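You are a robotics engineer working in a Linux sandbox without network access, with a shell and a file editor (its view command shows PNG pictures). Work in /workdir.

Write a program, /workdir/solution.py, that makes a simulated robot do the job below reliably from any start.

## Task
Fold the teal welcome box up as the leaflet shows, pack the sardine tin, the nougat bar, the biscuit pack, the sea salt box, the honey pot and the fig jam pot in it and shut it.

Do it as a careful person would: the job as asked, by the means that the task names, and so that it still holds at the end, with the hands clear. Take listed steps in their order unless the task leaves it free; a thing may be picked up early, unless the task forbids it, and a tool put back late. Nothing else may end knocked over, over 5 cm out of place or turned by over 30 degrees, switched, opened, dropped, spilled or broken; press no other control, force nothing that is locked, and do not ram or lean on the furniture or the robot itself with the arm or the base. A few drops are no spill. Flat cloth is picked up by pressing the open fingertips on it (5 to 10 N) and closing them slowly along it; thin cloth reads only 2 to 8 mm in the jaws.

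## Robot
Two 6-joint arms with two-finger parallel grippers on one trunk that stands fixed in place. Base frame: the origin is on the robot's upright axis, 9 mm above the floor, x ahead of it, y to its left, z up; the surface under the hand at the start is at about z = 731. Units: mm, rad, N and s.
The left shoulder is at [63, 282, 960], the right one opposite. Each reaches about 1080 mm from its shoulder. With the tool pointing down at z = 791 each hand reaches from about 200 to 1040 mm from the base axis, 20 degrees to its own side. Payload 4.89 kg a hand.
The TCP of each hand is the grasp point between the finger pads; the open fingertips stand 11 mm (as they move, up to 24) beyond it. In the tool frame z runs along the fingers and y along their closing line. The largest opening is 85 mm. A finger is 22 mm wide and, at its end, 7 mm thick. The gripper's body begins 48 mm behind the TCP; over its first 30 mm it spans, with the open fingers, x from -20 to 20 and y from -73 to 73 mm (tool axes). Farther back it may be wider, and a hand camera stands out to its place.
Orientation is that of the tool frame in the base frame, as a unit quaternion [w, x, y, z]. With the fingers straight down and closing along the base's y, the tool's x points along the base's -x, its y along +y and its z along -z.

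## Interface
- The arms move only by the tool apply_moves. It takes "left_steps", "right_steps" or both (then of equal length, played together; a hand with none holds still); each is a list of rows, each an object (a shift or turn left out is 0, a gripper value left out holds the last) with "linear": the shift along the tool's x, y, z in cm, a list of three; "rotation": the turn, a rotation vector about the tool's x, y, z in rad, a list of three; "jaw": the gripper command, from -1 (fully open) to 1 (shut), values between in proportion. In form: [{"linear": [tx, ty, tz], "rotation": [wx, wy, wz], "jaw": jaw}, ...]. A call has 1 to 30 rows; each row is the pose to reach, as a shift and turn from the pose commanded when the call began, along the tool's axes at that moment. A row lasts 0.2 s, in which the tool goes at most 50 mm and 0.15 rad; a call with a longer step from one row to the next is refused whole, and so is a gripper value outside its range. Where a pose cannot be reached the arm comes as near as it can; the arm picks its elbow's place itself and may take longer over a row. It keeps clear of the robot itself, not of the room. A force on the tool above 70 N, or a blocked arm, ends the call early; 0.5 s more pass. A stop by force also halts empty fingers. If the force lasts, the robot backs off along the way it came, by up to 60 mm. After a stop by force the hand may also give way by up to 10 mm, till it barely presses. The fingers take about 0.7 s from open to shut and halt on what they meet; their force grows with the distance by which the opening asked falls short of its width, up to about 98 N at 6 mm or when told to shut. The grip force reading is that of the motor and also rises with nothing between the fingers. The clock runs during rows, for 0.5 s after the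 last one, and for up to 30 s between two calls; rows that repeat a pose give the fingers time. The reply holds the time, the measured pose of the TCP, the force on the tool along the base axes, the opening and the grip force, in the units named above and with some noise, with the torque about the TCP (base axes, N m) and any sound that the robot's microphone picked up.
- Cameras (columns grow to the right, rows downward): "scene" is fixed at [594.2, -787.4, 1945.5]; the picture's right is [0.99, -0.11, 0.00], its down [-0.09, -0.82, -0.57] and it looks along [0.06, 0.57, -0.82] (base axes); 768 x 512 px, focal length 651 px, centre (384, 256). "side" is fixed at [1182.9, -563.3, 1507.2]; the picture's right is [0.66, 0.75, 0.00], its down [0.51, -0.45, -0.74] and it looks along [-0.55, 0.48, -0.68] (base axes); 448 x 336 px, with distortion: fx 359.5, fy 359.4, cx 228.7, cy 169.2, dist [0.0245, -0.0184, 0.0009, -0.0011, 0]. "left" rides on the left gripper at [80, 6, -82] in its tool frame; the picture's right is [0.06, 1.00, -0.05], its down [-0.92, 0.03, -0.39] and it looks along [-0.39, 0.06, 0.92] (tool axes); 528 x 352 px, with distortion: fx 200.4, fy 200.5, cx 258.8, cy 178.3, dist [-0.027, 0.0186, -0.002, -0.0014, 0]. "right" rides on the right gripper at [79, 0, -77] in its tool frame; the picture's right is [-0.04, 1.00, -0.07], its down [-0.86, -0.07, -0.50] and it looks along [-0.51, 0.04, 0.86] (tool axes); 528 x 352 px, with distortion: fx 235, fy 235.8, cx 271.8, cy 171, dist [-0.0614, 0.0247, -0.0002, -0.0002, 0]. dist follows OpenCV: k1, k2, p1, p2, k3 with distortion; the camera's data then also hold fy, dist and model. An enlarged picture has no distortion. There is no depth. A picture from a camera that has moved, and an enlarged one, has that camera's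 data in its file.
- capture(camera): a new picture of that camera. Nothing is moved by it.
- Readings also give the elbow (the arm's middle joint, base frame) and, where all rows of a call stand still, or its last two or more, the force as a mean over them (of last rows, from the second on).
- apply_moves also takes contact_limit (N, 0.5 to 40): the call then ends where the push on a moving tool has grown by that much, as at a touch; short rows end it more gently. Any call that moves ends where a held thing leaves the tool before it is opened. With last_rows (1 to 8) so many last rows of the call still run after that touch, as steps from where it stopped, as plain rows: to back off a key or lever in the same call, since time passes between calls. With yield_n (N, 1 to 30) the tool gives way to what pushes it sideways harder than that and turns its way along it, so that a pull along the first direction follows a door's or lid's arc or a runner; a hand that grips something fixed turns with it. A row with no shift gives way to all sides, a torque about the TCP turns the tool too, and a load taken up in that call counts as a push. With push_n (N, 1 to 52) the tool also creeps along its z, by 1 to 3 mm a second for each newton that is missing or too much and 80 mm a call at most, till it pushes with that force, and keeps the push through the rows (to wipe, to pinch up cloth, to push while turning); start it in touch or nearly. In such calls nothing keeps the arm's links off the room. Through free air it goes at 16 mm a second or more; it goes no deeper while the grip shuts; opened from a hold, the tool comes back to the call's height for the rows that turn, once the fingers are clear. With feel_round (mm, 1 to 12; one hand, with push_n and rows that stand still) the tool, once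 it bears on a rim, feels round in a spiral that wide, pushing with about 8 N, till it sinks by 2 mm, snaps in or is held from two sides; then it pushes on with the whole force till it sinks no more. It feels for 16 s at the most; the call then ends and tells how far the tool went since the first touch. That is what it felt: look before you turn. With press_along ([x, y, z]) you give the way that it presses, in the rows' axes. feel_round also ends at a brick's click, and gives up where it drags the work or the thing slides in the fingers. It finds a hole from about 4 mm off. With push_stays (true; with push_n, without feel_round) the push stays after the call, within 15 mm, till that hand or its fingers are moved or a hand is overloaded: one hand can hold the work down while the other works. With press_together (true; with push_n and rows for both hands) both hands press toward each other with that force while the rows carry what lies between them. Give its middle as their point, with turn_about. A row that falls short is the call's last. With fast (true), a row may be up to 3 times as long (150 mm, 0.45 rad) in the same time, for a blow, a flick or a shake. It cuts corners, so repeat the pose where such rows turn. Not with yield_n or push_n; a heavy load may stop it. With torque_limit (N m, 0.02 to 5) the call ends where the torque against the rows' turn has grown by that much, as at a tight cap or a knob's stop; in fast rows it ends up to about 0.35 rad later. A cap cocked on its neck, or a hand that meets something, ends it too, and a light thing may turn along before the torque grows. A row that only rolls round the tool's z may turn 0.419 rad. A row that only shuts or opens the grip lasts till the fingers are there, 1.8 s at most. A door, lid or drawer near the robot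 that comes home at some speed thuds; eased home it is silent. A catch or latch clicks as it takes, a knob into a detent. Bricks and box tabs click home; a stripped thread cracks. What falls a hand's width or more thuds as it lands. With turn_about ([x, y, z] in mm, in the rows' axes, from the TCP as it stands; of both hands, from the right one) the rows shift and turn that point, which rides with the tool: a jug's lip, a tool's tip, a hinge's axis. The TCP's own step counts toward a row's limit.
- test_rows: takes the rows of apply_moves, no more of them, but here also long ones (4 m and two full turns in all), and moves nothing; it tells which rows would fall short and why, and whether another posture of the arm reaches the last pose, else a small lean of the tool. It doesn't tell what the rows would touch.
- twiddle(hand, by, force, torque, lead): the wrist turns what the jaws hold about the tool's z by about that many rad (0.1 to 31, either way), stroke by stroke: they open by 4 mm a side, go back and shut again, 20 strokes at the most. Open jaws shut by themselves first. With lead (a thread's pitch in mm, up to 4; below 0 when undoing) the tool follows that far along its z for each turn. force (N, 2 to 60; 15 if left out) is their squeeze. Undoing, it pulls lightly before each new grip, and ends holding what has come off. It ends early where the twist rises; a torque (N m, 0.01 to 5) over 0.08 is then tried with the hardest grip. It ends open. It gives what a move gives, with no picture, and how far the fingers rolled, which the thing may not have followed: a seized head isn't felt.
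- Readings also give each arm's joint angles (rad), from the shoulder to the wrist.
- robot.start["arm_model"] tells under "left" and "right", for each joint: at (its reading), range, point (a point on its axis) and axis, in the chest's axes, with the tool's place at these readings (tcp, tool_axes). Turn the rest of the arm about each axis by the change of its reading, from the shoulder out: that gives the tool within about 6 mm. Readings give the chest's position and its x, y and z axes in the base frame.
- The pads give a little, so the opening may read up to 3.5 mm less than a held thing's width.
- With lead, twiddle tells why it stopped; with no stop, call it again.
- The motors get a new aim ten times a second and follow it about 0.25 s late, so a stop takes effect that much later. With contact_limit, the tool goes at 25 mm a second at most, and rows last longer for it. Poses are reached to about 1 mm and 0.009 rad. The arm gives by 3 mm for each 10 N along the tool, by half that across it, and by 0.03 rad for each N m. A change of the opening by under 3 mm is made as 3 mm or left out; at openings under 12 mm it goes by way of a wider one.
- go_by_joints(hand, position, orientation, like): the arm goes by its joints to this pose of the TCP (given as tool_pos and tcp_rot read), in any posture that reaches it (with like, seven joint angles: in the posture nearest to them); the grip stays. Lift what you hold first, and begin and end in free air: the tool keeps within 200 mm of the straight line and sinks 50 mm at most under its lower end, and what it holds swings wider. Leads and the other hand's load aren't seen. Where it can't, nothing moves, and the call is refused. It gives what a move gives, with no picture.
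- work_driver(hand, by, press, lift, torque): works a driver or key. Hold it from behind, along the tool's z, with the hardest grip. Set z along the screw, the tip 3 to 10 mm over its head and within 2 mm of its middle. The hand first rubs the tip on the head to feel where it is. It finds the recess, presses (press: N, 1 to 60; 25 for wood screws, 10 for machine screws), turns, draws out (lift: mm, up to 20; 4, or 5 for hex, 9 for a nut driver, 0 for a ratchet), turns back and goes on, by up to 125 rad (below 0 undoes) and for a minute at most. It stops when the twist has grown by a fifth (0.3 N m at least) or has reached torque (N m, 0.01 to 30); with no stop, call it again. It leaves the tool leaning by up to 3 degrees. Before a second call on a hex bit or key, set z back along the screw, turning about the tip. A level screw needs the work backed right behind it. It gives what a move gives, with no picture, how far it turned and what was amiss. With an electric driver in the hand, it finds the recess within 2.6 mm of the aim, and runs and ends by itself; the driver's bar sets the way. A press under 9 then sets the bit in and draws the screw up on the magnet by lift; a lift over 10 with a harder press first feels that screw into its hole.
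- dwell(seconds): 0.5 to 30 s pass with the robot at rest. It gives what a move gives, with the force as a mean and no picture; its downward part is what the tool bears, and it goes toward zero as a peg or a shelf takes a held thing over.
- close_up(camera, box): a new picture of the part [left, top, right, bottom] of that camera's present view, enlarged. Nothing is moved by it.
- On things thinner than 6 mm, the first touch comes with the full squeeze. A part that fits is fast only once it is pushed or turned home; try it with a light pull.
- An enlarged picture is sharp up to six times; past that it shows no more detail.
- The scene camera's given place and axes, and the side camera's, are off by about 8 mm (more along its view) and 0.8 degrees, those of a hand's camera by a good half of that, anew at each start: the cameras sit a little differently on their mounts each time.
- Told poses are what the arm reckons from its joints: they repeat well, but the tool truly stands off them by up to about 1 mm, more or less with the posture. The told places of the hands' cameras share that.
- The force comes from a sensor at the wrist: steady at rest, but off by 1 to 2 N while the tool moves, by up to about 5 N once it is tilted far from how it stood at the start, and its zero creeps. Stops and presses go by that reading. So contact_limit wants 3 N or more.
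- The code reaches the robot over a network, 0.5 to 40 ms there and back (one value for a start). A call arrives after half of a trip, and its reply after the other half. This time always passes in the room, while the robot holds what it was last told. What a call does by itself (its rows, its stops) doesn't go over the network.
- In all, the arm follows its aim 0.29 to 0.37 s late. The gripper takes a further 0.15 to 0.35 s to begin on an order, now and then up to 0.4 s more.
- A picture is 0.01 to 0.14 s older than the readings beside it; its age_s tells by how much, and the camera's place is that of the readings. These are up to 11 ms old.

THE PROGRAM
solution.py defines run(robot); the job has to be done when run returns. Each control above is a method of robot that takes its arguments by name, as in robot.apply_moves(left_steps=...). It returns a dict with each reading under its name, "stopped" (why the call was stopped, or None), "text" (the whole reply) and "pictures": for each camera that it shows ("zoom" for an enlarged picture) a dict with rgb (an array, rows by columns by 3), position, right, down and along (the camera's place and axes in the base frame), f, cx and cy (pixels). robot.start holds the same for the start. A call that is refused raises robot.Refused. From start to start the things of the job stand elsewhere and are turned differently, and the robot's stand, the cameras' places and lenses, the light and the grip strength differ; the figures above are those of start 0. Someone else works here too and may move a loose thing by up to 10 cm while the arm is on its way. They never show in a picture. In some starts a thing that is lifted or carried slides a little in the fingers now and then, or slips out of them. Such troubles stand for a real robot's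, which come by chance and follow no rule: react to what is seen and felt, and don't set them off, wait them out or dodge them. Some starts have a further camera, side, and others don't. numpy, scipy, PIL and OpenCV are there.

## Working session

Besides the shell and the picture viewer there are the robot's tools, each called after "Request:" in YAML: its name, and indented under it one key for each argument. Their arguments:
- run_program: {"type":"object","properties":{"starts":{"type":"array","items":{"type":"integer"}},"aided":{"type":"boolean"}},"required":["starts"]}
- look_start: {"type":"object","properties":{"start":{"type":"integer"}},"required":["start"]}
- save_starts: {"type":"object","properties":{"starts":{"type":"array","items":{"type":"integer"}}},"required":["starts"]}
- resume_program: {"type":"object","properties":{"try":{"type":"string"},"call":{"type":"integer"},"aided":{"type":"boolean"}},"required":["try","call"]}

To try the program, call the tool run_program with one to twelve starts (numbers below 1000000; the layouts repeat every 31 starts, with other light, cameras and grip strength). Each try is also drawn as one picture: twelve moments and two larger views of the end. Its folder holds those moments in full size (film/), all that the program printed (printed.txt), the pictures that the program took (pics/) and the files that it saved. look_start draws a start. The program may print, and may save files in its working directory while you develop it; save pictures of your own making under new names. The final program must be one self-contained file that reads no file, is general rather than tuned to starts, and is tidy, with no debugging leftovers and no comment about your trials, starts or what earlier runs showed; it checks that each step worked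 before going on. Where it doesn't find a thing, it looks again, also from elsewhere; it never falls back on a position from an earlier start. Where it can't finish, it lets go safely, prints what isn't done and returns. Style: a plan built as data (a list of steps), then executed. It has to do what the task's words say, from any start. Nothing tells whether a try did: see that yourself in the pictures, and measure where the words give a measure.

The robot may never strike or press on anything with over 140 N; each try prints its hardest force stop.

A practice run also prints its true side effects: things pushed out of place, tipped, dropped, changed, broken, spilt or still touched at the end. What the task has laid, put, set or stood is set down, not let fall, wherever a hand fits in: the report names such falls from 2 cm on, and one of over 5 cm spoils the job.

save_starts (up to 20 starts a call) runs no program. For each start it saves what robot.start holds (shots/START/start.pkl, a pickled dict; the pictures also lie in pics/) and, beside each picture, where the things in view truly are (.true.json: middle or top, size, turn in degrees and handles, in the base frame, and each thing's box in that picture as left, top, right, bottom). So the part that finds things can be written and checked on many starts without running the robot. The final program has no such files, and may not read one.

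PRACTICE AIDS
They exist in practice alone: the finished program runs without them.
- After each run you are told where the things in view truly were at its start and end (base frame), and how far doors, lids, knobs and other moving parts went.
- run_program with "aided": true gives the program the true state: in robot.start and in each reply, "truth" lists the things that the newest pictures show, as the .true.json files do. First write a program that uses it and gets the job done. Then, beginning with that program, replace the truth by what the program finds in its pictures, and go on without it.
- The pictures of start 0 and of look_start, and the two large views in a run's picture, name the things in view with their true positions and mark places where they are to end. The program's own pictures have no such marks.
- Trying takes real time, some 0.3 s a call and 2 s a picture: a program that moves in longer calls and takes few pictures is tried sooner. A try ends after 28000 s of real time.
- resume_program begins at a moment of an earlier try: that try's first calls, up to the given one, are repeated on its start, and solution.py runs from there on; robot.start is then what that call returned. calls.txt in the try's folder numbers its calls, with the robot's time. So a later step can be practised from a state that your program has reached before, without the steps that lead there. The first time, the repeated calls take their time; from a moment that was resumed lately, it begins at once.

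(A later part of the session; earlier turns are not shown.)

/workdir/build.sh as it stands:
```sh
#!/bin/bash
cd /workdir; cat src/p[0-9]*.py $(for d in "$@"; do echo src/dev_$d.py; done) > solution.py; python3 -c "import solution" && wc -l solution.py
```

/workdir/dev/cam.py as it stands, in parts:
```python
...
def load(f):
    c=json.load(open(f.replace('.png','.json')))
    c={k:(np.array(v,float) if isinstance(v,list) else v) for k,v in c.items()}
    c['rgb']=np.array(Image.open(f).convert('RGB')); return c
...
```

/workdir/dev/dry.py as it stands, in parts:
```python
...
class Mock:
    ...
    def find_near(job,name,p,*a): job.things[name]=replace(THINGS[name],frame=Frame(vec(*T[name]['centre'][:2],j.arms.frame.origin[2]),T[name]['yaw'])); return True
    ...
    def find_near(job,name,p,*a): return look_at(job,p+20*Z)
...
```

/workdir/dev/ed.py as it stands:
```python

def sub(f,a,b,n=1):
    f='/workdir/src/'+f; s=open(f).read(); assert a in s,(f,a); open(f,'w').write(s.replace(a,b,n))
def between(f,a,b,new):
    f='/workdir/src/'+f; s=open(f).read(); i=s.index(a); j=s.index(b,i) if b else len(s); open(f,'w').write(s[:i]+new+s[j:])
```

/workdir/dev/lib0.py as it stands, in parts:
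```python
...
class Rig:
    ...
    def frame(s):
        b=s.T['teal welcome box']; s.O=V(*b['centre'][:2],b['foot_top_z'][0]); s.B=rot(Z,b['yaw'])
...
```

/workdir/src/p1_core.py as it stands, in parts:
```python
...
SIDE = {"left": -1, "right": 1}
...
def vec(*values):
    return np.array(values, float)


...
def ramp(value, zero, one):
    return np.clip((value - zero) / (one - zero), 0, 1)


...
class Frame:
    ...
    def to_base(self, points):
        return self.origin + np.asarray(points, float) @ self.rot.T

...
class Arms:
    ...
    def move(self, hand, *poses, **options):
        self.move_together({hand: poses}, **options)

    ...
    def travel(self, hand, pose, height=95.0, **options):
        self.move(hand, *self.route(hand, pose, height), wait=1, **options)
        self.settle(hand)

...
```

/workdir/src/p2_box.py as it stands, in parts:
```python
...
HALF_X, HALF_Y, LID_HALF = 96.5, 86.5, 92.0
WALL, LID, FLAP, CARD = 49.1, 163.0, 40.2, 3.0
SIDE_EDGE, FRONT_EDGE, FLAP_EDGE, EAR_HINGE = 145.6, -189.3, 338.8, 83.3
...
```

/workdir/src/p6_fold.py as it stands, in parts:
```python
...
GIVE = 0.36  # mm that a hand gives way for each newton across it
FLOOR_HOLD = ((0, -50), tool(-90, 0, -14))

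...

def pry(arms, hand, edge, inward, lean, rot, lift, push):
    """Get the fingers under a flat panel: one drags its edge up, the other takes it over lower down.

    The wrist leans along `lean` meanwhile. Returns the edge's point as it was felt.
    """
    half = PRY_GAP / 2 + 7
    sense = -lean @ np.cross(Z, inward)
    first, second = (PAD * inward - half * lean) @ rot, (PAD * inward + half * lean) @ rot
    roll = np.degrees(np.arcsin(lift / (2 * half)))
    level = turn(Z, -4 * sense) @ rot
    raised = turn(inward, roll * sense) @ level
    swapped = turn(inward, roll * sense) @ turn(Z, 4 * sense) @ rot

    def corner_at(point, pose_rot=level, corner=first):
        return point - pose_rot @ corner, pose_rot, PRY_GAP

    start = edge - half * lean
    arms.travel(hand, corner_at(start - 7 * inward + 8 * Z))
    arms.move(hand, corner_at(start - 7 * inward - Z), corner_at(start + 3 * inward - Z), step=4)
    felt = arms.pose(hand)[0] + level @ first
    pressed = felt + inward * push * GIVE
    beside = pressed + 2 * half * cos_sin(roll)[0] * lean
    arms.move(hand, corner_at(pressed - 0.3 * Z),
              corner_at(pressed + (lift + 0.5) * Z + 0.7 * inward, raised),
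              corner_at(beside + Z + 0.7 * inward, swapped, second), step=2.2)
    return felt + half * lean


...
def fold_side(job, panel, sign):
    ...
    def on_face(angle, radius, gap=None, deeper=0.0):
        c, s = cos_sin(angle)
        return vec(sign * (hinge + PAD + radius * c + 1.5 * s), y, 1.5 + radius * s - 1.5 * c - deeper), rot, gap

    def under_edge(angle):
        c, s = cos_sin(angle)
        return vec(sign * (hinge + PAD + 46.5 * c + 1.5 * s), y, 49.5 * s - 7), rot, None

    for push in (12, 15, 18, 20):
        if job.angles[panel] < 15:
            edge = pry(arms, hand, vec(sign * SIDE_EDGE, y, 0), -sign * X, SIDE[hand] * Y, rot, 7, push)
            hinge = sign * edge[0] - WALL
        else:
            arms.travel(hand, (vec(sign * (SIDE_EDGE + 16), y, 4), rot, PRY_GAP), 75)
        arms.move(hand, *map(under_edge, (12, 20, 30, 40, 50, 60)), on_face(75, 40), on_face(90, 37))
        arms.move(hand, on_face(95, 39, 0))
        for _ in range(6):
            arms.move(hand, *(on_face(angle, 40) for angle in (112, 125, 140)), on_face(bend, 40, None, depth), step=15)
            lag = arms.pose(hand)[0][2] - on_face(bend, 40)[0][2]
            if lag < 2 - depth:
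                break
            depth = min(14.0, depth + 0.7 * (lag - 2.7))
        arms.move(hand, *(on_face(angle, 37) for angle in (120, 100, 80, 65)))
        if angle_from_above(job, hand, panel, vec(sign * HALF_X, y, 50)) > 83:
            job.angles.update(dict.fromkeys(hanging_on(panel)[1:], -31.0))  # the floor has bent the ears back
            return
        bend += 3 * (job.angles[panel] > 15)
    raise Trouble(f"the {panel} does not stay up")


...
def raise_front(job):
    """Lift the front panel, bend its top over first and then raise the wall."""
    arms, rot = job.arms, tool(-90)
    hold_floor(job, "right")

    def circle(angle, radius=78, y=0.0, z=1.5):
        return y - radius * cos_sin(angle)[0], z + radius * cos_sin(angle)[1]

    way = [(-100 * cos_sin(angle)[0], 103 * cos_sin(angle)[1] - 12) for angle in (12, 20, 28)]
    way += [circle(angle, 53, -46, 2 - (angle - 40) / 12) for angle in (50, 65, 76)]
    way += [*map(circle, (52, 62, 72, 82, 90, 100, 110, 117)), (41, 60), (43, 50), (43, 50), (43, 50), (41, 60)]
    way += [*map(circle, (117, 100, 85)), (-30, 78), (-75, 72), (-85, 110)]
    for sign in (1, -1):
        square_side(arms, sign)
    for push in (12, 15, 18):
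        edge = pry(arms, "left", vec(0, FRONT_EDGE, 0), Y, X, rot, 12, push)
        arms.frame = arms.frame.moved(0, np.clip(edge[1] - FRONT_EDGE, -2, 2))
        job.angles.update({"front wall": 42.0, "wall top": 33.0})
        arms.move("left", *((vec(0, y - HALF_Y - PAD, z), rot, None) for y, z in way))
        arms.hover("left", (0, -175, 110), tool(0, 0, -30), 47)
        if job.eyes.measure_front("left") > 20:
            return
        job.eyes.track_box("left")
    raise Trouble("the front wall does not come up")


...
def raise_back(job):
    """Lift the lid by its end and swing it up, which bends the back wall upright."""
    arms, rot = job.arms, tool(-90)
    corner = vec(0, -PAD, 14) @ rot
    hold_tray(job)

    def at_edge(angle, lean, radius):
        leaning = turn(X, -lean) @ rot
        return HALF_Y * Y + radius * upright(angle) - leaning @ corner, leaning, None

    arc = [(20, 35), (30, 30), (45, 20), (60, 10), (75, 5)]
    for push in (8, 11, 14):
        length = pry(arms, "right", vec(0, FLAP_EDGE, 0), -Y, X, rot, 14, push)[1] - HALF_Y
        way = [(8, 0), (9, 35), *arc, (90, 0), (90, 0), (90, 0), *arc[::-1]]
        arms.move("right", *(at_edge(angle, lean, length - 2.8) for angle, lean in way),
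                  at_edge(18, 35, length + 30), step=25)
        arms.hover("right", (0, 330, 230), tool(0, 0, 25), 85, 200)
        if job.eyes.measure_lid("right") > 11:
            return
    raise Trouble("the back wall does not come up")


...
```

View /workdir/pics/a.png

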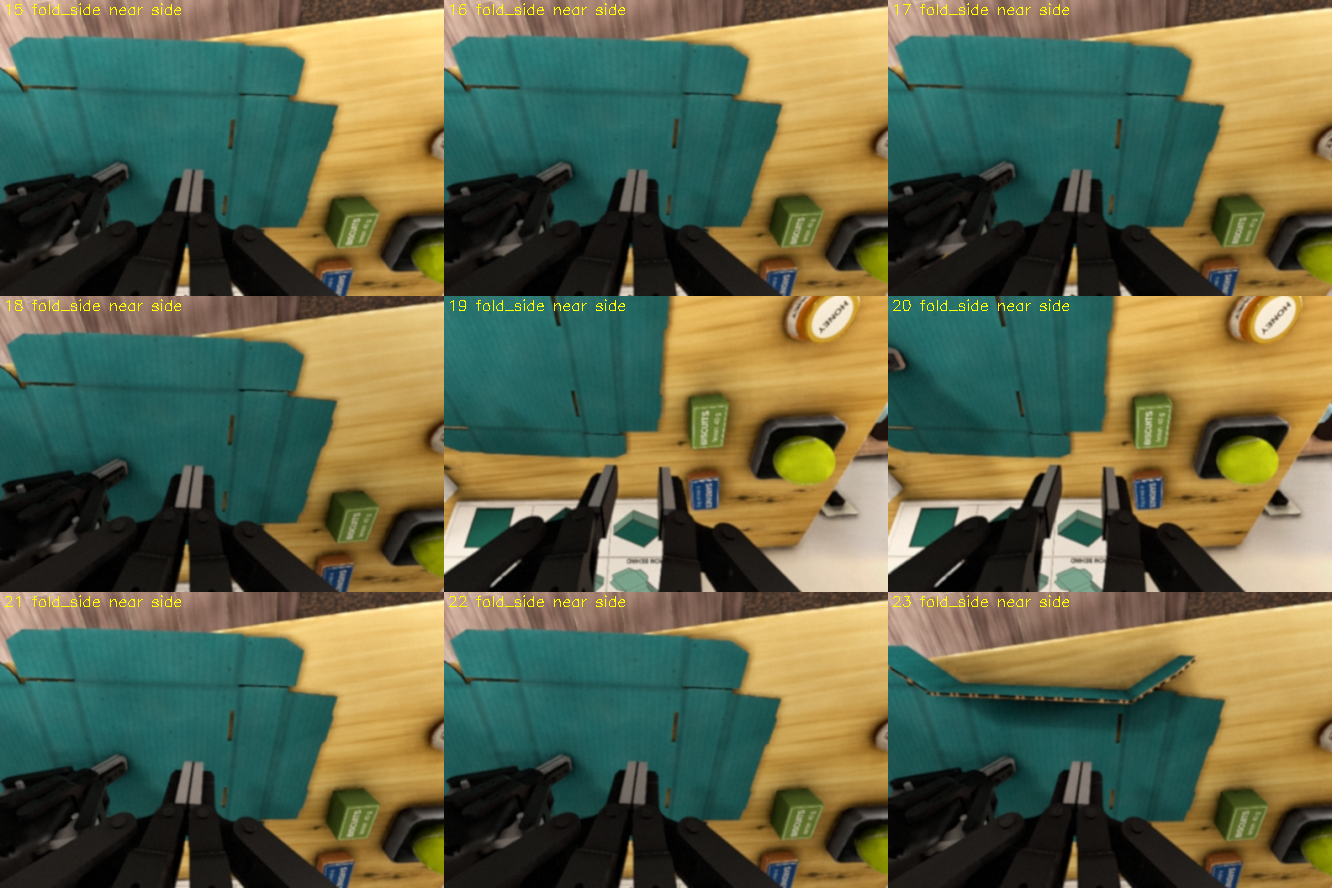

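```bash
cd /workdir && python3 - <<'E'
exec(open('/workdir/dev/ed.py').read())
sub('p6_fold.py','''def pry(arms, hand, edge, inward, lean, rot, lift, push):''','''def pry(arms, hand, edge, inward, lean, rot, lift, push, height):''')
sub('p6_fold.py','''    start = edge - half * lean
    arms.travel(hand, corner_at(start - 7 * inward + 8 * Z))
    arms.move(hand, corner_at(start - 7 * inward - Z), corner_at(start + 3 * inward - Z), step=4)''','''    start = edge - half * lean + height * Z
    arms.travel(hand, corner_at(start - 7 * inward + 9 * Z))
    arms.move(hand, corner_at(start - 7 * inward), corner_at(start + 3 * inward), step=4)''')
sub('p6_fold.py','''FLOOR_HOLD =''','''# The push and the height of each try to pry. Low fingers may meet the table's edge, high ones miss the card's.
PRY_TRIES = (12, -1), (15, 1), (18, -1), (18, 1.6), (20, 0.4)
FLOOR_HOLD =''')
sub('p6_fold.py','''    for push in (12, 15, 18, 20):
        if job.angles[panel] < 15:
            edge = pry(arms, hand, vec(sign * SIDE_EDGE, y, 0), -sign * X, SIDE[hand] * Y, rot, 7, push)''','''    for push, height in PRY_TRIES:
        if job.angles[panel] < 35:
            edge = pry(arms, hand, vec(sign * SIDE_EDGE, y, 0), -sign * X, SIDE[hand] * Y, rot, 7, push, height)''')
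sub('p6_fold.py','(job.angles[panel] > 15)','(job.angles[panel] > 35)')
sub('p6_fold.py','''    for push in (12, 15, 18):
        edge = pry(arms, "left", vec(0, FRONT_EDGE, 0), Y, X, rot, 12, push)''','''    for push, height in PRY_TRIES:
        edge = pry(arms, "left", vec(0, FRONT_EDGE, 0), Y, X, rot, 12, push, height)''')
sub('p6_fold.py','''    for push in (8, 11, 14):
        length = pry(arms, "right", vec(0, FLAP_EDGE, 0), -Y, X, rot, 14, push)[1] - HALF_Y''','''    for push, height in PRY_TRIES:
        length = pry(arms, "right", vec(0, FLAP_EDGE, 0), -Y, X, rot, 14, push - 4, height)[1] - HALF_Y''')
E
cat src/p3_things.py; sed -n '/^def find_near/,/^def map_table/p' src/p4_survey.py; python3 dev/show.py 066_start5 'pack' 3 0:6 | cut -c1-40
```

```text
# ---------------------------------------------------------------------------------- seeing the things

@dataclass
class Thing:
    """A thing to pack: its looks, its size (length, width, height) and, once seen, its foot's frame."""
    name: str
    size: np.ndarray
    paint: str
    painted_share: float = 1.0
    painted_sides: bool = True
    lid: str = None  # a round pot has a lid of this colour round its painted label
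    frame: Frame = None

    def outline(self):
        if self.lid:
            return np.column_stack(cos_sin(np.arange(0, 360, 22.5))) * self.size[0] / 2
        return rectangle(-1, 1, -1, 1) * self.size[:2] / 2

    def painted_outline(self):
        return self.outline() * self.painted_share

    def footprint(self):
        return self.frame.to_base(raised(self.outline(), 0))

    def rim(self):
        return np.vstack([self.footprint(), self.frame.to_base(raised(rim_points(self.outline(), 6)[0], 0))])


THINGS = {thing.name: thing for thing in (
    Thing("sardine tin", vec(83, 49, 22), "blue", 0.91, False),
    Thing("nougat bar", vec(81, 32.5, 22), "red"),
    Thing("biscuit pack", vec(66, 44.5, 30), "green"),
    Thing("sea salt box", vec(42, 42, 34), "white"),
    Thing("honey pot", vec(42, 42, 38), "white", 0.76, False, "gold"),
    Thing("fig jam pot", vec(42, 42, 38), "white", 0.76, False, "purple"))}

CELL = 3.0  # of the maps of the table


def colour_maps(view, table_points):
    """How much each pixel looks like the table and like each paint, judged against the table's colour."""
    rgb = cv2.GaussianBlur(view.rgb, (0, 0), 0.6) + 8
    pixels = view.project(table_points[~view.hidden(table_points)])
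    colours = sample(rgb, pixels)[sample(view.teal, pixels) < 0.1]
    wood = np.median(colours if len(colours) > 10 else rgb.reshape(-1, 3), 0)
    tint, wood_tint = -np.diff(np.log(rgb)), -np.diff(np.log(wood))
    redness, yellowness = np.moveaxis(tint, -1, 0)
    red, light, _ = np.moveaxis(rgb / wood, -1, 0)
    strength = max(np.linalg.norm(wood_tint), 0.1)
    along, across = tint @ wood_tint / strength ** 2, abs(tint @ (wood_tint[::-1] * (1, -1))) / strength
    maps = {
        "table": ramp(abs(along - 1.35), 0.85, 0.65) * ramp(across - 0.1 * strength, 0.09, 0.05) * ramp(light, 0.4, 0.55),
        "strange": np.log1p(np.hypot(np.linalg.norm(tint - wood_tint, axis=2) / 0.2, ramp(light, 1, 0.4))),
        "wood": ramp(along, 0.45, 0.7) * ramp(across, 0.3, 0.2) * ramp(light, 0.25, 0.4),
        "white": ramp(along, 0.7, 0.4) * ramp(np.hypot(redness, yellowness), 0.4, 0.28) * ramp(light, 0.35, 0.6),
        "blue": ramp(yellowness, -0.14, -0.3) * ramp(redness, -0.05, -0.2),
        "red": ramp(redness - wood_tint[0], 0.18, 0.45) * ramp(red, 0.3, 0.55),
        "green": ramp(redness - wood_tint[0] / 2, 0, -0.12) * ramp(yellowness, 0.22, 0.4),
        "gold": ramp(yellowness, 0.25, 0.5) * ramp(redness, 0, 0.08) * ramp(light, 0.5, 0.7),
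        "purple": ramp(light, 0.8, 0.5) * ramp(redness, 0.1, 0.3)}
    maps["ground"] = np.maximum(maps["wood"], view.teal)
    return {name: image.astype(np.float32) for name, image in maps.items()}


def stencil(outline, inner, outer):
    """An averaging filter over the band between two distances from an outline."""
    cells = np.arange(-24, 25) * CELL
    distance = outside(np.stack(np.meshgrid(cells, cells, indexing="ij"), -1), outline)
    weight = ramp(distance, inner - 1.5, inner + 1.5) * ramp(distance, outer + 1.5, outer - 1.5)
    return (weight / weight.sum()).astype(np.float32)


def grid_around(centre, span_x, span_y):
    cells = np.meshgrid(np.arange(-span_x, span_x, CELL), np.arange(-span_y, span_y, CELL), indexing="ij")
    return centre + raised(np.stack(cells, -1), 0)


def likeness(view, thing, grid):
    """For each cell: how much the thing seems to stand there (NaN if out of sight), and its turn."""
    pixels = view.project(grid + thing.size[2] * (0.5 if thing.painted_sides else 1) * Z)

    def mean(image, weights):
        return cv2.filter2D(np.nan_to_num(image), -1, weights)

    paint = without_print(np.nan_to_num(sample(view.colours[thing.paint], pixels)), 1 if thing.lid else 5)
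    yaws = np.arange(0, 1 if thing.lid else 180, 15)
    outlines = [thing.painted_outline() @ turn(Z, -yaw)[:2, :2] for yaw in yaws]
    band = (9, 18) if thing.painted_sides else (1, 6)
    paint = cv2.GaussianBlur(paint, (0, 0), 1.5) if thing.painted_sides else paint
    scores = np.array([mean(paint, stencil(outline, -50, -1) - stencil(outline, *band)) for outline in outlines])
    circle = THINGS["honey pot"].outline()
    ground = sample(view.colours["ground"], pixels)
    score = scores.max(0) * ramp(mean(ground, stencil(circle, 30, 48)), 0.1, 0.3)
    if thing.lid:
        score *= ramp(mean(sample(view.colours[thing.lid], pixels), stencil(circle, -4, 0)), 0, 0.45)
    hidden = np.kron(view.hidden(grid[::4, ::4]), np.ones((4, 4), bool))[:len(grid), :grid.shape[1]]
    return np.where(np.isnan(ground) | hidden, np.nan, score), yaws[scores.argmax(0)]


def fit_thing(views, thing):
    """Fit the thing's painted shape to the views; returns it and the share of its edge that was found."""
    scales = [view.focal[0] / np.linalg.norm(thing.frame.origin - view.place) for view in views]
    paints = [without_print(view.colours[thing.paint], 2 + (2 if thing.lid else 7) * scale)
              for view, scale in zip(views, scales)]

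    def changed(scaled):
        x, y, yaw, wider, taller = scaled * (15, 15, 25, 0.05, 0.05)
        return replace(thing, frame=thing.frame.moved(x, y, yaw), size=thing.size * (1 + vec(wider, wider, taller)))

    def corners(view, guess):
        heights = (guess.size[2], 0) if thing.painted_sides else guess.size[2:]
        return view.project(guess.frame.to_base(np.vstack([raised(guess.painted_outline(), z) for z in heights])))

    def match(view, paint, guess, reach):
        pixels = corners(view, guess)
        hull = cv2.convexHull(pixels.astype(np.float32), returnPoints=False)[:, 0]
        mixes, normals, pick = [], [], np.eye(len(pixels))
        for i, j, normal in zip(hull, np.roll(hull, -1), edge_normals(pixels[hull])):
            for share in np.linspace(0, 1, 3 + int(np.linalg.norm(pixels[i] - pixels[j]) / 4))[1:-1]:
                mixes.append(pick[i] * (1 - share) + pick[j] * share)
                normals.append(normal)
        mixes, normals, steps = np.array(mixes), np.array(normals), np.arange(-reach, reach + 0.1, 0.25)
        profile = np.nan_to_num(sample(paint, (mixes @ pixels)[:, None] + steps[:, None] * normals[:, None]))
        gain = np.cumsum(profile - 0.45, 1)
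        keep = (gain.max(1) > 0.5) & (gain.max(1) > gain[:, -1] + 0.5)
        found = mixes @ pixels + (steps[gain.argmax(1), None] + 0.125) * normals
        return (mixes[keep], found[keep], normals[keep]), len(keep)

    def misses(scaled, matches):
        guess = changed(scaled)
        return np.concatenate([*(np.sum((mixes @ corners(view, guess) - found) * normals, 1) / max(1, 1.6 * scale)
                                 for view, scale, (mixes, found, normals) in zip(views, scales, matches)),
                               np.tile(scaled / 4, 25)])

    scaled = np.zeros(5)
    for reach in (7, 5, 4, 3):
        matches, tried = zip(*(match(view, paint, changed(scaled), reach) for view, paint in zip(views, paints)))
        scaled = least_squares(misses, scaled, args=(matches,), loss="soft_l1", f_scale=reach / 4, max_nfev=15).x
    return changed(scaled), np.sum(abs(misses(scaled, matches)[:-125]) < 1.3) / sum(tried)


def stands_free(view, thing):
    """The share of the thing's surroundings that shows the table or the box."""
    body = thing.frame.to_base(np.vstack([raised(thing.outline(), z) for z in (0, thing.size[2])]))
    pixels, normals = rim_points(cv2.convexHull(view.project(body).astype(np.float32))[:, 0], 2)
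    margin = 1.5 + 5 * view.focal[0] / np.linalg.norm(thing.frame.origin - view.place)
    return np.nan_to_num(sample(view.colours["ground"], pixels + margin * normals)).mean()


def locate(views, thing, grid, prior=1.0):
    """The thing where it is most likely to stand on the grid, and how sure that is, from 0 to 1."""
    scores, yaws = map(np.array, zip(*(likeness(view, thing, grid) for view in views)))
    seen, scores = np.isfinite(scores).sum(0), np.nan_to_num(scores)
    near = np.array([cv2.dilate(score, np.ones((3, 3))) for score in scores])
    total = prior * (near.sum(0) / np.maximum(seen, min(len(views), 1.5)) + scores.max(0)) / 2
    best = thing, 0.0
    for _ in range(4):
        i, j = np.unravel_index(total.argmax(), total.shape)
        if total[i, j] <= max(best[1], 0.1):
            break
        frame = Frame(grid[i, j], yaws[scores[:, i, j].argmax(), i, j])
        clear = [view for view, score in zip(views, near[:, i, j]) if score > 0.6 * near[:, i, j].max()]
        guess, share = max((fit_thing(clear, replace(thing, frame=frame.moved(0, 0, yaw)))
                            for yaw in ((0, 60, 120) if thing.painted_sides else (0,))), key=lambda fit: fit[1])
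        free = ramp(np.mean([stands_free(view, guess) for view in clear]), 0.1, 0.6)
        best = max(best, (guess, total[i, j] * share ** 2 * free), key=lambda found: found[1])
        total[max(i - 10, 0):i + 11, max(j - 10, 0):j + 11] = 0
    return best
def find_near(job, name, point):
    """Look closely for a thing around a point; returns the view if it is there."""
    view = look_at(job, point + 20 * Z)
    grid = grid_around(point, 180, 180)
    thing, sureness = locate([view], THINGS[name], grid, unclaimed(job, name, grid))
    if sureness > 0.35 or sureness > 0.12 and np.linalg.norm(thing.frame.origin - point) < 10:
        job.things[name] = thing
        return view


def find_thing(job, name, views=None):
    """Look for a thing all over the table: from afar, then closely wherever it may be."""
    frame = job.arms.frame
    if not views:
        job.arms.rest(*HANDS)
        views = [job.look(camera) for camera in job.eyes.errors]
    grid = grid_around(vec(*MAP_MIDDLE, frame.origin[2]), *MAP_SPAN)
    thing, sureness = locate(views, THINGS[name], grid, unclaimed(job, name, grid))
    if sureness > 0.45:
        job.things[name] = thing
        return
    places = frame.to_base([(x, y, 0) for y in (-300, 0, 250, 480) for x in (60, -150)])
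    if not any(find_near(job, name, point) for point in [*([thing.frame.origin] if sureness else []), *places]):
        raise Trouble(f"the {name} is not found")
49 right pack sardine tin LLW87 LF57 L10
50 right pack sardine tin LLW87 LF57 L10
51 right pack sardine tin WT81 LFE90 IW9
52 left pack sardine tin WT81 LFE90 LS89
53 left pack sardine tin WT81 LFE90 LS89
54 left pack sardine tin WT81 LFE90 LS89
```

View /workdir/pics/a.png

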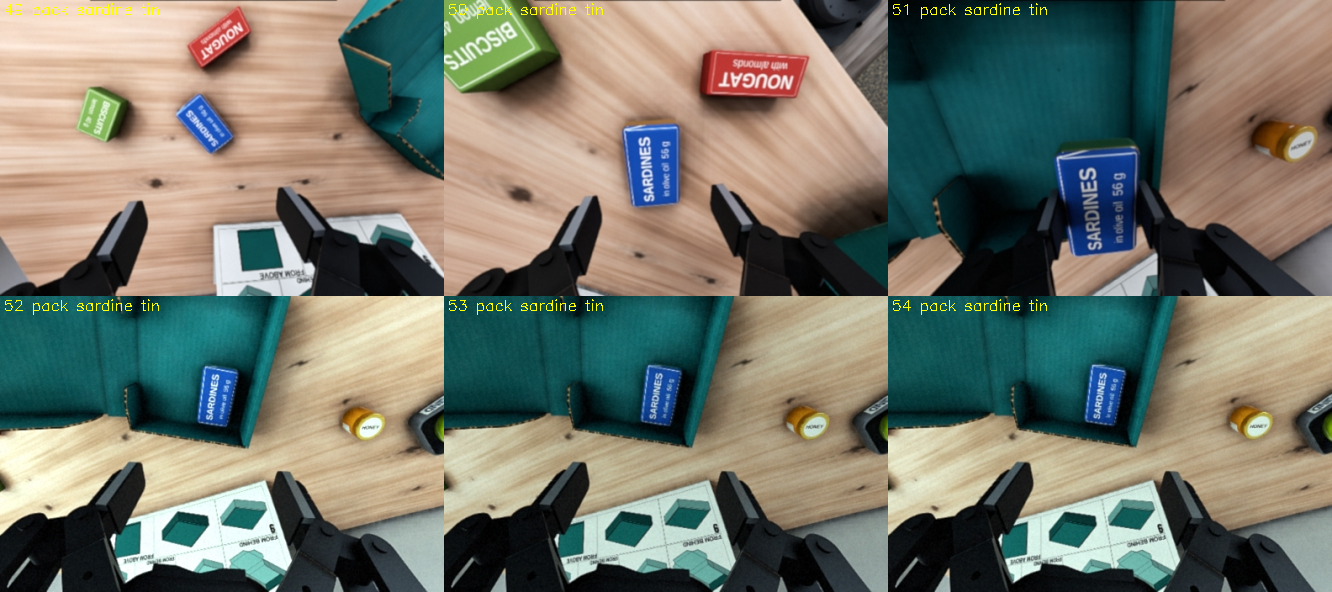

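```bash
cd /workdir && cat dev/t8.py; python3 dev/t8.py 066_start5:52; sed -n '1,/^def find_near/p' src/p4_survey.py
```

```text
import sys; sys.path.insert(0,'/workdir/dev')
from off import *
def job_for(d,i):
    R=Replay(d); h=R.shots[i]
    sts=sorted((int(f.split('st')[-1][:-4]),f) for f in glob.glob(f'/workdir/runs/{d}/st*.pkl'))
    D=[x for x in (pickle.load(open(f,'rb')) for _,f in sts) if x['tag']==h['tag']][0]
    j=Job(R); j.arms=R.arms; j.eyes=R.eyes; j.angles=R.angles; j.table_points=D['job']['table_points']; j.table_outline=D['job']['table_outline']
    j.things={n:replace(THINGS[n],size=t[0],frame=Frame(*t[1:])) for n,t in D['things'].items()}
    return R,j
def look(R,j,i):
    j.eyes.look=lambda c:R.view(i); return j.look(R.shots[i]['camera'])
if __name__=='__main__':
  ims=[]
  for a in sys.argv[1:]:
    d,i=a.split(':'); i=int(i); R,j=job_for(d,i); h=R.shots[i]; name=h['tag'][5:]; v=look(R,j,i); t=h['T'][name]
    p=vec(*t['centre'][:2],t['foot_top_z'][0]); p[2]=j.arms.frame.origin[2]+(3 if p[2]>j.arms.frame.origin[2]+1.8 else 0); g=grid_around(p,180,180)
    sc,_=likeness(v,THINGS[name],g); th,s=locate([v],THINGS[name],g,unclaimed(j,name,g))
    f,sh=fit_thing([v],replace(THINGS[name],frame=Frame(p,t['yaw'])))
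    print(a,name,t['size'],'like %.2f sure %.2f'%(np.nanmax(sc[57:64,57:64]),s),th.frame and th.frame.origin-p,'truthfit share %.2f free %.2f'%(sh,stands_free(v,f)),f.size)
    c=v.project(p+15*Z).astype(int); c=np.clip(c,60,(468,292))
    for im in (v.rgb,v.colours[th.paint]*255,v.colours['ground']*255): ims.append(cv2.resize(im[c[1]-60:c[1]+60,c[0]-60:c[0]+60],(360,360),interpolation=cv2.INTER_NEAREST))
  save(ims,3)
066_start5:52 sardine tin [83.0, 49.0, 23.0] like 0.53 sure 0.43 [ 1.6 -0.1  0. ] truthfit share 0.92 free 1.00 [94.4 55.7 22.2]

# ---------------------------------------------------------------------------------- the table

MAP_MIDDLE, MAP_SPAN = vec(810, 0), vec(450, 900)


class Job:
    """The robot and all that it knows about the work."""

    def __init__(self, robot):
        self.arms = Arms(robot)
        self.angles = dict.fromkeys(PANELS, 0.0)
        self.eyes = Eyes(self.arms, self.angles)
        self.views, self.things = [], {}
        self.table_points = self.table_outline = self.work_place = self.carrier = None
        self.fixtures = np.zeros((2 * MAP_SPAN).astype(int), np.float32)

    def look(self, camera):
        view = self.eyes.look(camera)
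        view.colours = colour_maps(view, self.table_points)
        tray = view.project(self.arms.frame.to_base(np.vstack([raised(PANELS["floor"][2], z) for z in (0, WALL)])))
        cv2.fillConvexPoly(view.colours["ground"], cv2.convexHull(np.clip(tray, -2000, 2000).astype(np.int32)), 1)
        return view

    def relief(self, without=None):
        others = [thing for name, thing in self.things.items() if name != without]
        return Relief(self.fixtures, self.arms.frame, self.angles, others)


class Relief:
    """A map of heights over the table, one cell to the millimetre."""

    def __init__(self, fixtures, frame, angles=None, things=()):
        self.corner = vec(*(MAP_MIDDLE - MAP_SPAN), frame.origin[2])
        self.grown = {0: fixtures.copy()}
        for name, (rot, shift) in (panel_poses(frame, angles) if angles else {}).items():
            self.add(raised(filled(PANELS[name][2]), CARD) @ rot.T + shift)
            self.add(raised(rim_points(PANELS[name][2], 1)[0], 0) @ rot.T + shift)
        for thing in things:
            self.add(thing.frame.to_base(raised(filled(thing.outline()), thing.size[2])))

    def cells(self, points):
        cells = np.clip(np.rint(points[..., :2] - self.corner[:2]), 0, 2 * MAP_SPAN - 1).astype(int)
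        return cells[..., 0], cells[..., 1]

    def add(self, points):
        np.maximum.at(self.grown[0], self.cells(points), points[:, 2] - self.corner[2])

    def depth(self, points, margin):
        """How far the deepest of the points lies under what stands within the margin of it."""
        if margin not in self.grown:
            disc = cv2.getStructuringElement(cv2.MORPH_ELLIPSE, (2 * margin + 1,) * 2)
            self.grown[margin] = cv2.dilate(self.grown[0], disc)
        return np.max(self.grown[margin][self.cells(points)] - points[..., 2], -1) + self.corner[2]


def filled(outline):
    spans = [np.arange(low, high, 0.8) for low, high in zip(outline.min(0), outline.max(0))]
    points = np.stack(np.meshgrid(*spans), -1).reshape(-1, 2)
    return points[outside(points, outline) <= 0]


def hand_at(frame, pose):
    """The hand's points in the base frame at a pose in this frame."""
    return hand_points(round(pose[2])) @ (frame.rot @ pose[1]).T + frame.to_base(pose[0])


def find_blank(job):
    """Find the flat box and, from several views of it and a touch, how the cameras really sit."""
    arms, eyes = job.arms, job.eyes
    cameras = tuple(eyes.errors)
    eyes.errors = dict.fromkeys(cameras, np.zeros(6))
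    arms.rest(*HANDS)
    job.views = [eyes.look(camera) for camera in cameras]
    eyes.search(job.views, 320, 60)
    if np.divide(*eyes.fit(job.views, 10, cameras, (16, 10, 6, 3))).max() < 0.6:
        raise Trouble("the flat box is not found")
    for hand, y in (("left", -10), ("right", 150)):
        for tip, rot in (((60, y, 130), tool(0, 18)), ((50, y - 40, 110), tool(85, 0, -20)),
                         ((50, y + 40, 110), tool(-85, 0, 20))):
            arms.hover(hand, tip, rot, 0)
            job.views.append(eyes.look(hand))
        if hand == "right":
            arms.touch(hand, (0, 60), arms.within_reach(hand, (vec(0, 60, 30), tool(), 0))[1])
            tip, rot = arms.pose(hand)
            arms.frame = arms.frame.moved(0, 0, z=(tip + SHUT_TIP @ rot.T)[:, 2].min() - CARD)
        arms.rest(hand)
    eyes.errors = dict.fromkeys(cameras, np.zeros(6))
    shares = np.divide(*eyes.fit(job.views, 0.1, cameras))
    if min(*shares[3:], shares[:2].max()) < 0.8:
        raise Trouble("the views of the box do not agree")


def on_map(view, image, points):
    return np.where(view.hidden(points), np.nan, sample(image, view.project(points)))


def table_outline(views, grid, middle):
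    """The rectangle around the middle along whose sides the table's colour ends in all views."""
    slopes = []
    for view in views:
        strange = on_map(view, np.where(cv2.dilate(view.teal, np.ones((7, 7))) > 0.3, np.nan, view.colours["strange"]), grid)
        slopes.append(np.stack(np.gradient(strange), -1).reshape(-1, 2))
    slope, cells = np.nansum(slopes, 0) / np.maximum(np.isfinite(slopes).sum(0), 2), (grid - middle).reshape(-1, 3)[:, :2]

    def edge(angle, nearest):
        way = vec(*cos_sin(angle))
        steps = np.bincount(np.clip(cells @ way / 6, 0, 199).astype(int), slope @ way, 200)
        steps = np.convolve(steps, (0.5, 1, 0.5), "same") * (np.arange(200) > nearest / 6)
        return steps.max(), steps.argmax() * 6 + 3

    yaw = max(range(130, 231), key=lambda yaw: edge(yaw, 100)[0] + edge(yaw - 90, 200)[0] + edge(yaw + 180, 150)[0])
    near, left = edge(yaw, 100)[1], edge(yaw - 90, 260)[1]
    far, right = edge(yaw + 180, 540 - near)[1], edge(yaw + 90, 1000 - left)[1]
    return Frame(middle, yaw).to_base(raised(rectangle(-far, near, -left, right), 0))[:, :2]


def map_table(job):
    """Find the table's outline and all that stands on it."""
    frame, views = job.arms.frame, job.views
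    around, outward = rim_points(rectangle(-SIDE_EDGE, 60, FRONT_EDGE, FLAP_EDGE), 10)
    job.table_points = frame.to_base(raised(around + 25 * outward, 0))
    for view in views:
        view.colours = colour_maps(view, job.table_points)
    grid = grid_around(vec(*MAP_MIDDLE, frame.origin[2]), *MAP_SPAN)[1::2, 1::2]
    job.table_outline = table_outline(views, grid, frame.origin)
    for name in reversed(THINGS):
        find_thing(job, name, views[:3])
    standing = outside(grid, job.table_outline) < -8
    job.table_points = grid[standing & (mean_of_seen([on_map(view, view.colours["table"], grid) for view in views]) > 0.5)][::7]
    for _, _, outline in PANELS.values():
        standing &= outside(frame.from_base(grid), outline) > 6
    for thing in job.things.values():
        standing &= outside(grid, thing.footprint()[:, :2]) > 15
    heights = np.zeros(standing.shape, np.float32)
    for z in range(0, 200, 25):
        standing[standing] = mean_of_seen([on_map(view, view.colours["wood"], grid[standing] + z * Z) for view in views]) < 0.25
        standing = cv2.morphologyEx(standing.astype(np.uint8), cv2.MORPH_OPEN, np.ones((6, 6))) > 0
        heights[standing] = z + 25
    job.fixtures = np.kron(heights, np.ones((6, 6), np.float32))


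def look_at(job, point, distance=260):
    """Bring the nearer hand's camera over a point in the base frame; the other hand makes way."""
    arms = job.arms
    hand = min(HANDS, key=lambda hand: np.linalg.norm(arms.shoulder[hand] - point))
    facing, point = heading(arms.shoulder[hand] - point) - arms.frame.yaw, arms.frame.from_base(point)
    relief = job.relief()
    for farther, lean in product((0, 40, 80, 120), range(0, 51, 5)):
        rot = turn(Z, facing) @ tool(0, lean)
        pose = point + rot @ (vec(-80, 0, 91) + (distance + farther) * vec(0.26, 0, -0.966)), rot, 85
        if arms.lack(hand, pose) < -5 and relief.depth(hand_at(arms.frame, pose), 15) < -15:
            fly(job, hand, pose, relief)
            return job.look(hand)
    raise Trouble("no camera can be brought over it")


def fly(job, hand, pose, relief, below=0.0, **options):
    """Travel to the pose, just high enough for the hand and for what hangs this far below the fingertips."""
    arms = job.arms
    if np.linalg.norm(arms.pose(OTHER[hand])[0] - arms.rest_pose(OTHER[hand])[0]) > 20:
        arms.rest(OTHER[hand])
    line = arms.frame.to_base(np.linspace(arms.pose(hand)[0], pose[0], 60) * (1, 1, 0))
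    height = min(1.06 * relief.depth(line, 50), 175) + below + 16
    arms.travel(hand, pose, height, **options)


def unclaimed(job, name, grid):
    """How likely each cell is as a thing's place: on the table, and where no other thing stands."""
    free = np.where(outside(grid, job.table_outline) < 20, 1, 0.5)
    for other in job.things.values():
        if other.name != name:
            free *= np.linalg.norm((grid - other.frame.origin)[..., :2], axis=-1) > 25
    return free


def find_near(job, name, point):
```

View /workdir/pics/a.png

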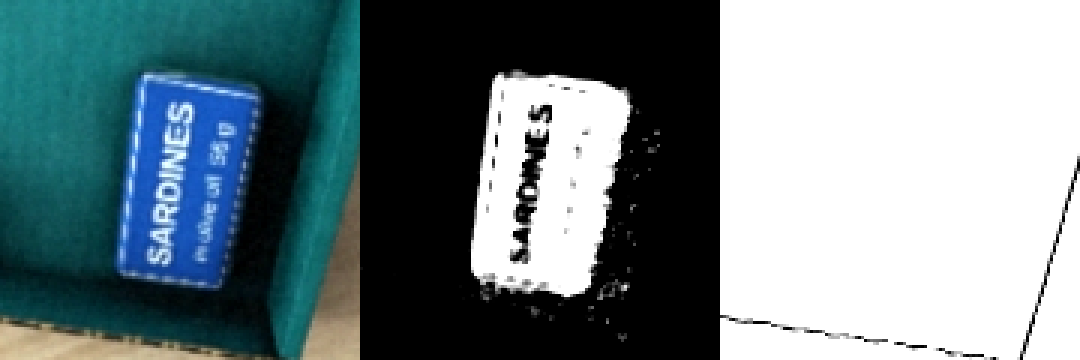

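```bash
cd /workdir && python3 - <<'E'
exec(open('/workdir/dev/ed.py').read())
sub('p3_things.py','red, light, _ = np.moveaxis(rgb / wood, -1, 0)','red, light, blue = np.moveaxis(rgb / wood[[0, 1, 1]], -1, 0)')
sub('p3_things.py','ramp(redness, -0.05, -0.2),','ramp(redness, -0.05, -0.2) * ramp(blue, 0.2, 0.4),')
sub('p5_carry.py','''    frame = job.arms.frame
    seen = any(find_near(job, name, point) for point in (job.things[name].frame.origin, frame.to_base(CARD * Z)))
''','''    frame, carried = job.arms.frame, job.things[name]
    seen = any(find_near(job, name, point) for point in (carried.frame.origin, frame.to_base(CARD * Z)))
    job.things[name].size = carried.size
''')
E
./build.sh >/dev/null; python3 dev/t8.py 066_start5:52; cat dev/t5.py | head -30; ls shots | wc -l; python3 - <<'E'
import json,glob
mx={}
for f in glob.glob('/workdir/shots/*/pics/*scene.true.json'):
    T=json.load(open(f)); T=T if isinstance(T,list) else T.get('things',T)
    for t in T:
        if not t['name'].startswith('teal'): mx.setdefault(t['name'],[]).append((t.get('tilt',0),*t['size']))
import numpy as np
for k,v in mx.items(): print(k,len(v),np.min(v,0),np.max(v,0))
E
grep -B8 -A12 "held thing" runs/066_start8/full.txt | sed -n '/STEP pack/,$p' | head -0; grep '^c' runs/066_start8/full.txt | tail -9; grep -n "held thing" runs/066_start8/full.txt | tail -2 | cut -c1-250
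```

```text
066_start5:52 sardine tin [83.0, 49.0, 23.0] like 0.68 sure 0.66 [-0.2 -0.3  0. ] truthfit share 0.98 free 1.00 [90.8 53.6 22.2]
__name__='x'; exec(open('/workdir/dev/t3.py').read())
C=pickle.load(open('dev/cal.pkl','rb')); ims=[]; good=[]
for n in range(40):
    A=Arms(Fake(n)); E=Eyes(A,dict.fromkeys(PANELS,0.0)); E.errors=C[n][2]; F=Frame(*C[n][:2]); V=[E.look(c) for c in('left','right','scene')]; T=truth(n)
    G=grid_around(vec(820,-50,F.origin[2]),420,800)
    for v in V: v.colours=colour_maps(v,ring(F))
    for k in THINGS:
        if k not in T: continue
        t,s=locate(V,THINGS[k],G); e=err(t,T[k])
        if e[0]>18 or s<.25:
            print(n,k,'%.2f %.0f'%(s,e[0]))
            for p in (vec(*T[k]['centre']),t.frame.origin+20*Z if t.frame else F.origin):
                for v in V: ims.append(cv2.resize(cv2.getRectSubPix(v.rgb,(56,56),tuple(np.clip(v.project(p),-99,999))),None,fx=2,fy=2))
        else: good.append(s)
print(np.percentile(good,[5,25,50,90])*100); save(ims,12)
40
sardine tin 40 [ 0. 76. 45. 20.] [ 0. 89. 52. 24.]
nougat bar 40 [ 0. 75. 30. 20.] [ 0. 87. 35. 24.]
biscuit pack 40 [ 0. 61. 41. 28.] [ 0. 71. 48. 32.]
sea salt box 40 [ 0. 39. 39. 31.] [ 0. 45. 45. 37.]
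honey pot 40 [ 0. 39. 39. 35.] [ 0. 45. 45. 40.]
fig jam pot 40 [ 0. 39. 39. 35.] [ 0. 45. 45. 40.]
tennis ball 7 [ 0. 66. 66. 66.] [ 0. 66. 66. 66.]
grey lost property dish 2 [ 0. 94. 94. 24.] [ 0. 98. 98. 24.]
c297 t582 fold_flap  BW=19/? lid=13/? flap=58/58 | FW90 WT80 IW98 flap58 FS89 FFE90 NS90 NFE90 e-1,-1,-0
c319 t635 pack sardine tin  | [-42 -30   3] y-1 t0 e-1,-0,-1
c357 t711 pack nougat bar  | [-24  62   3] y-1 t0 e-1,1,-0
c404 t771 pack biscuit pack  | [ 52 -32   3] y0 t0 e-0,-1,-0
c444 t841 pack sea salt box  | [56 38  3] y0 t0 e-0,0,-0
c486 t946 pack honey pot  | [-55  19   3] y-37 t0 e-1,-1,-0
c557 t1026 pack fig jam pot  | [ 3 22  3] y35 t0 e-1,-1,-0
c607 t1076 shut_lid  lid=98/93 flap=90/87 | FW90 WT81 IW98 lid93 flap87 NS90 NFE90 nearW88 e-2,1,1
c630 t1076 push_back   | FW90 WT81 IW98 lid93 flap87 NS90 NFE90 nearW88 e-2,1,1
459:  c519 t888 l [  -4.7 -333.6   38.5] e [-0.6 -0.4  0.5] F [-0.8 -0.2 -0.2] w38.4/0 FW90 WT80 IW98 FS89 FFE90 NFE90 stopped in row 3 (left hand): the held thing left the tool; the commanded pose is now the measured one
```

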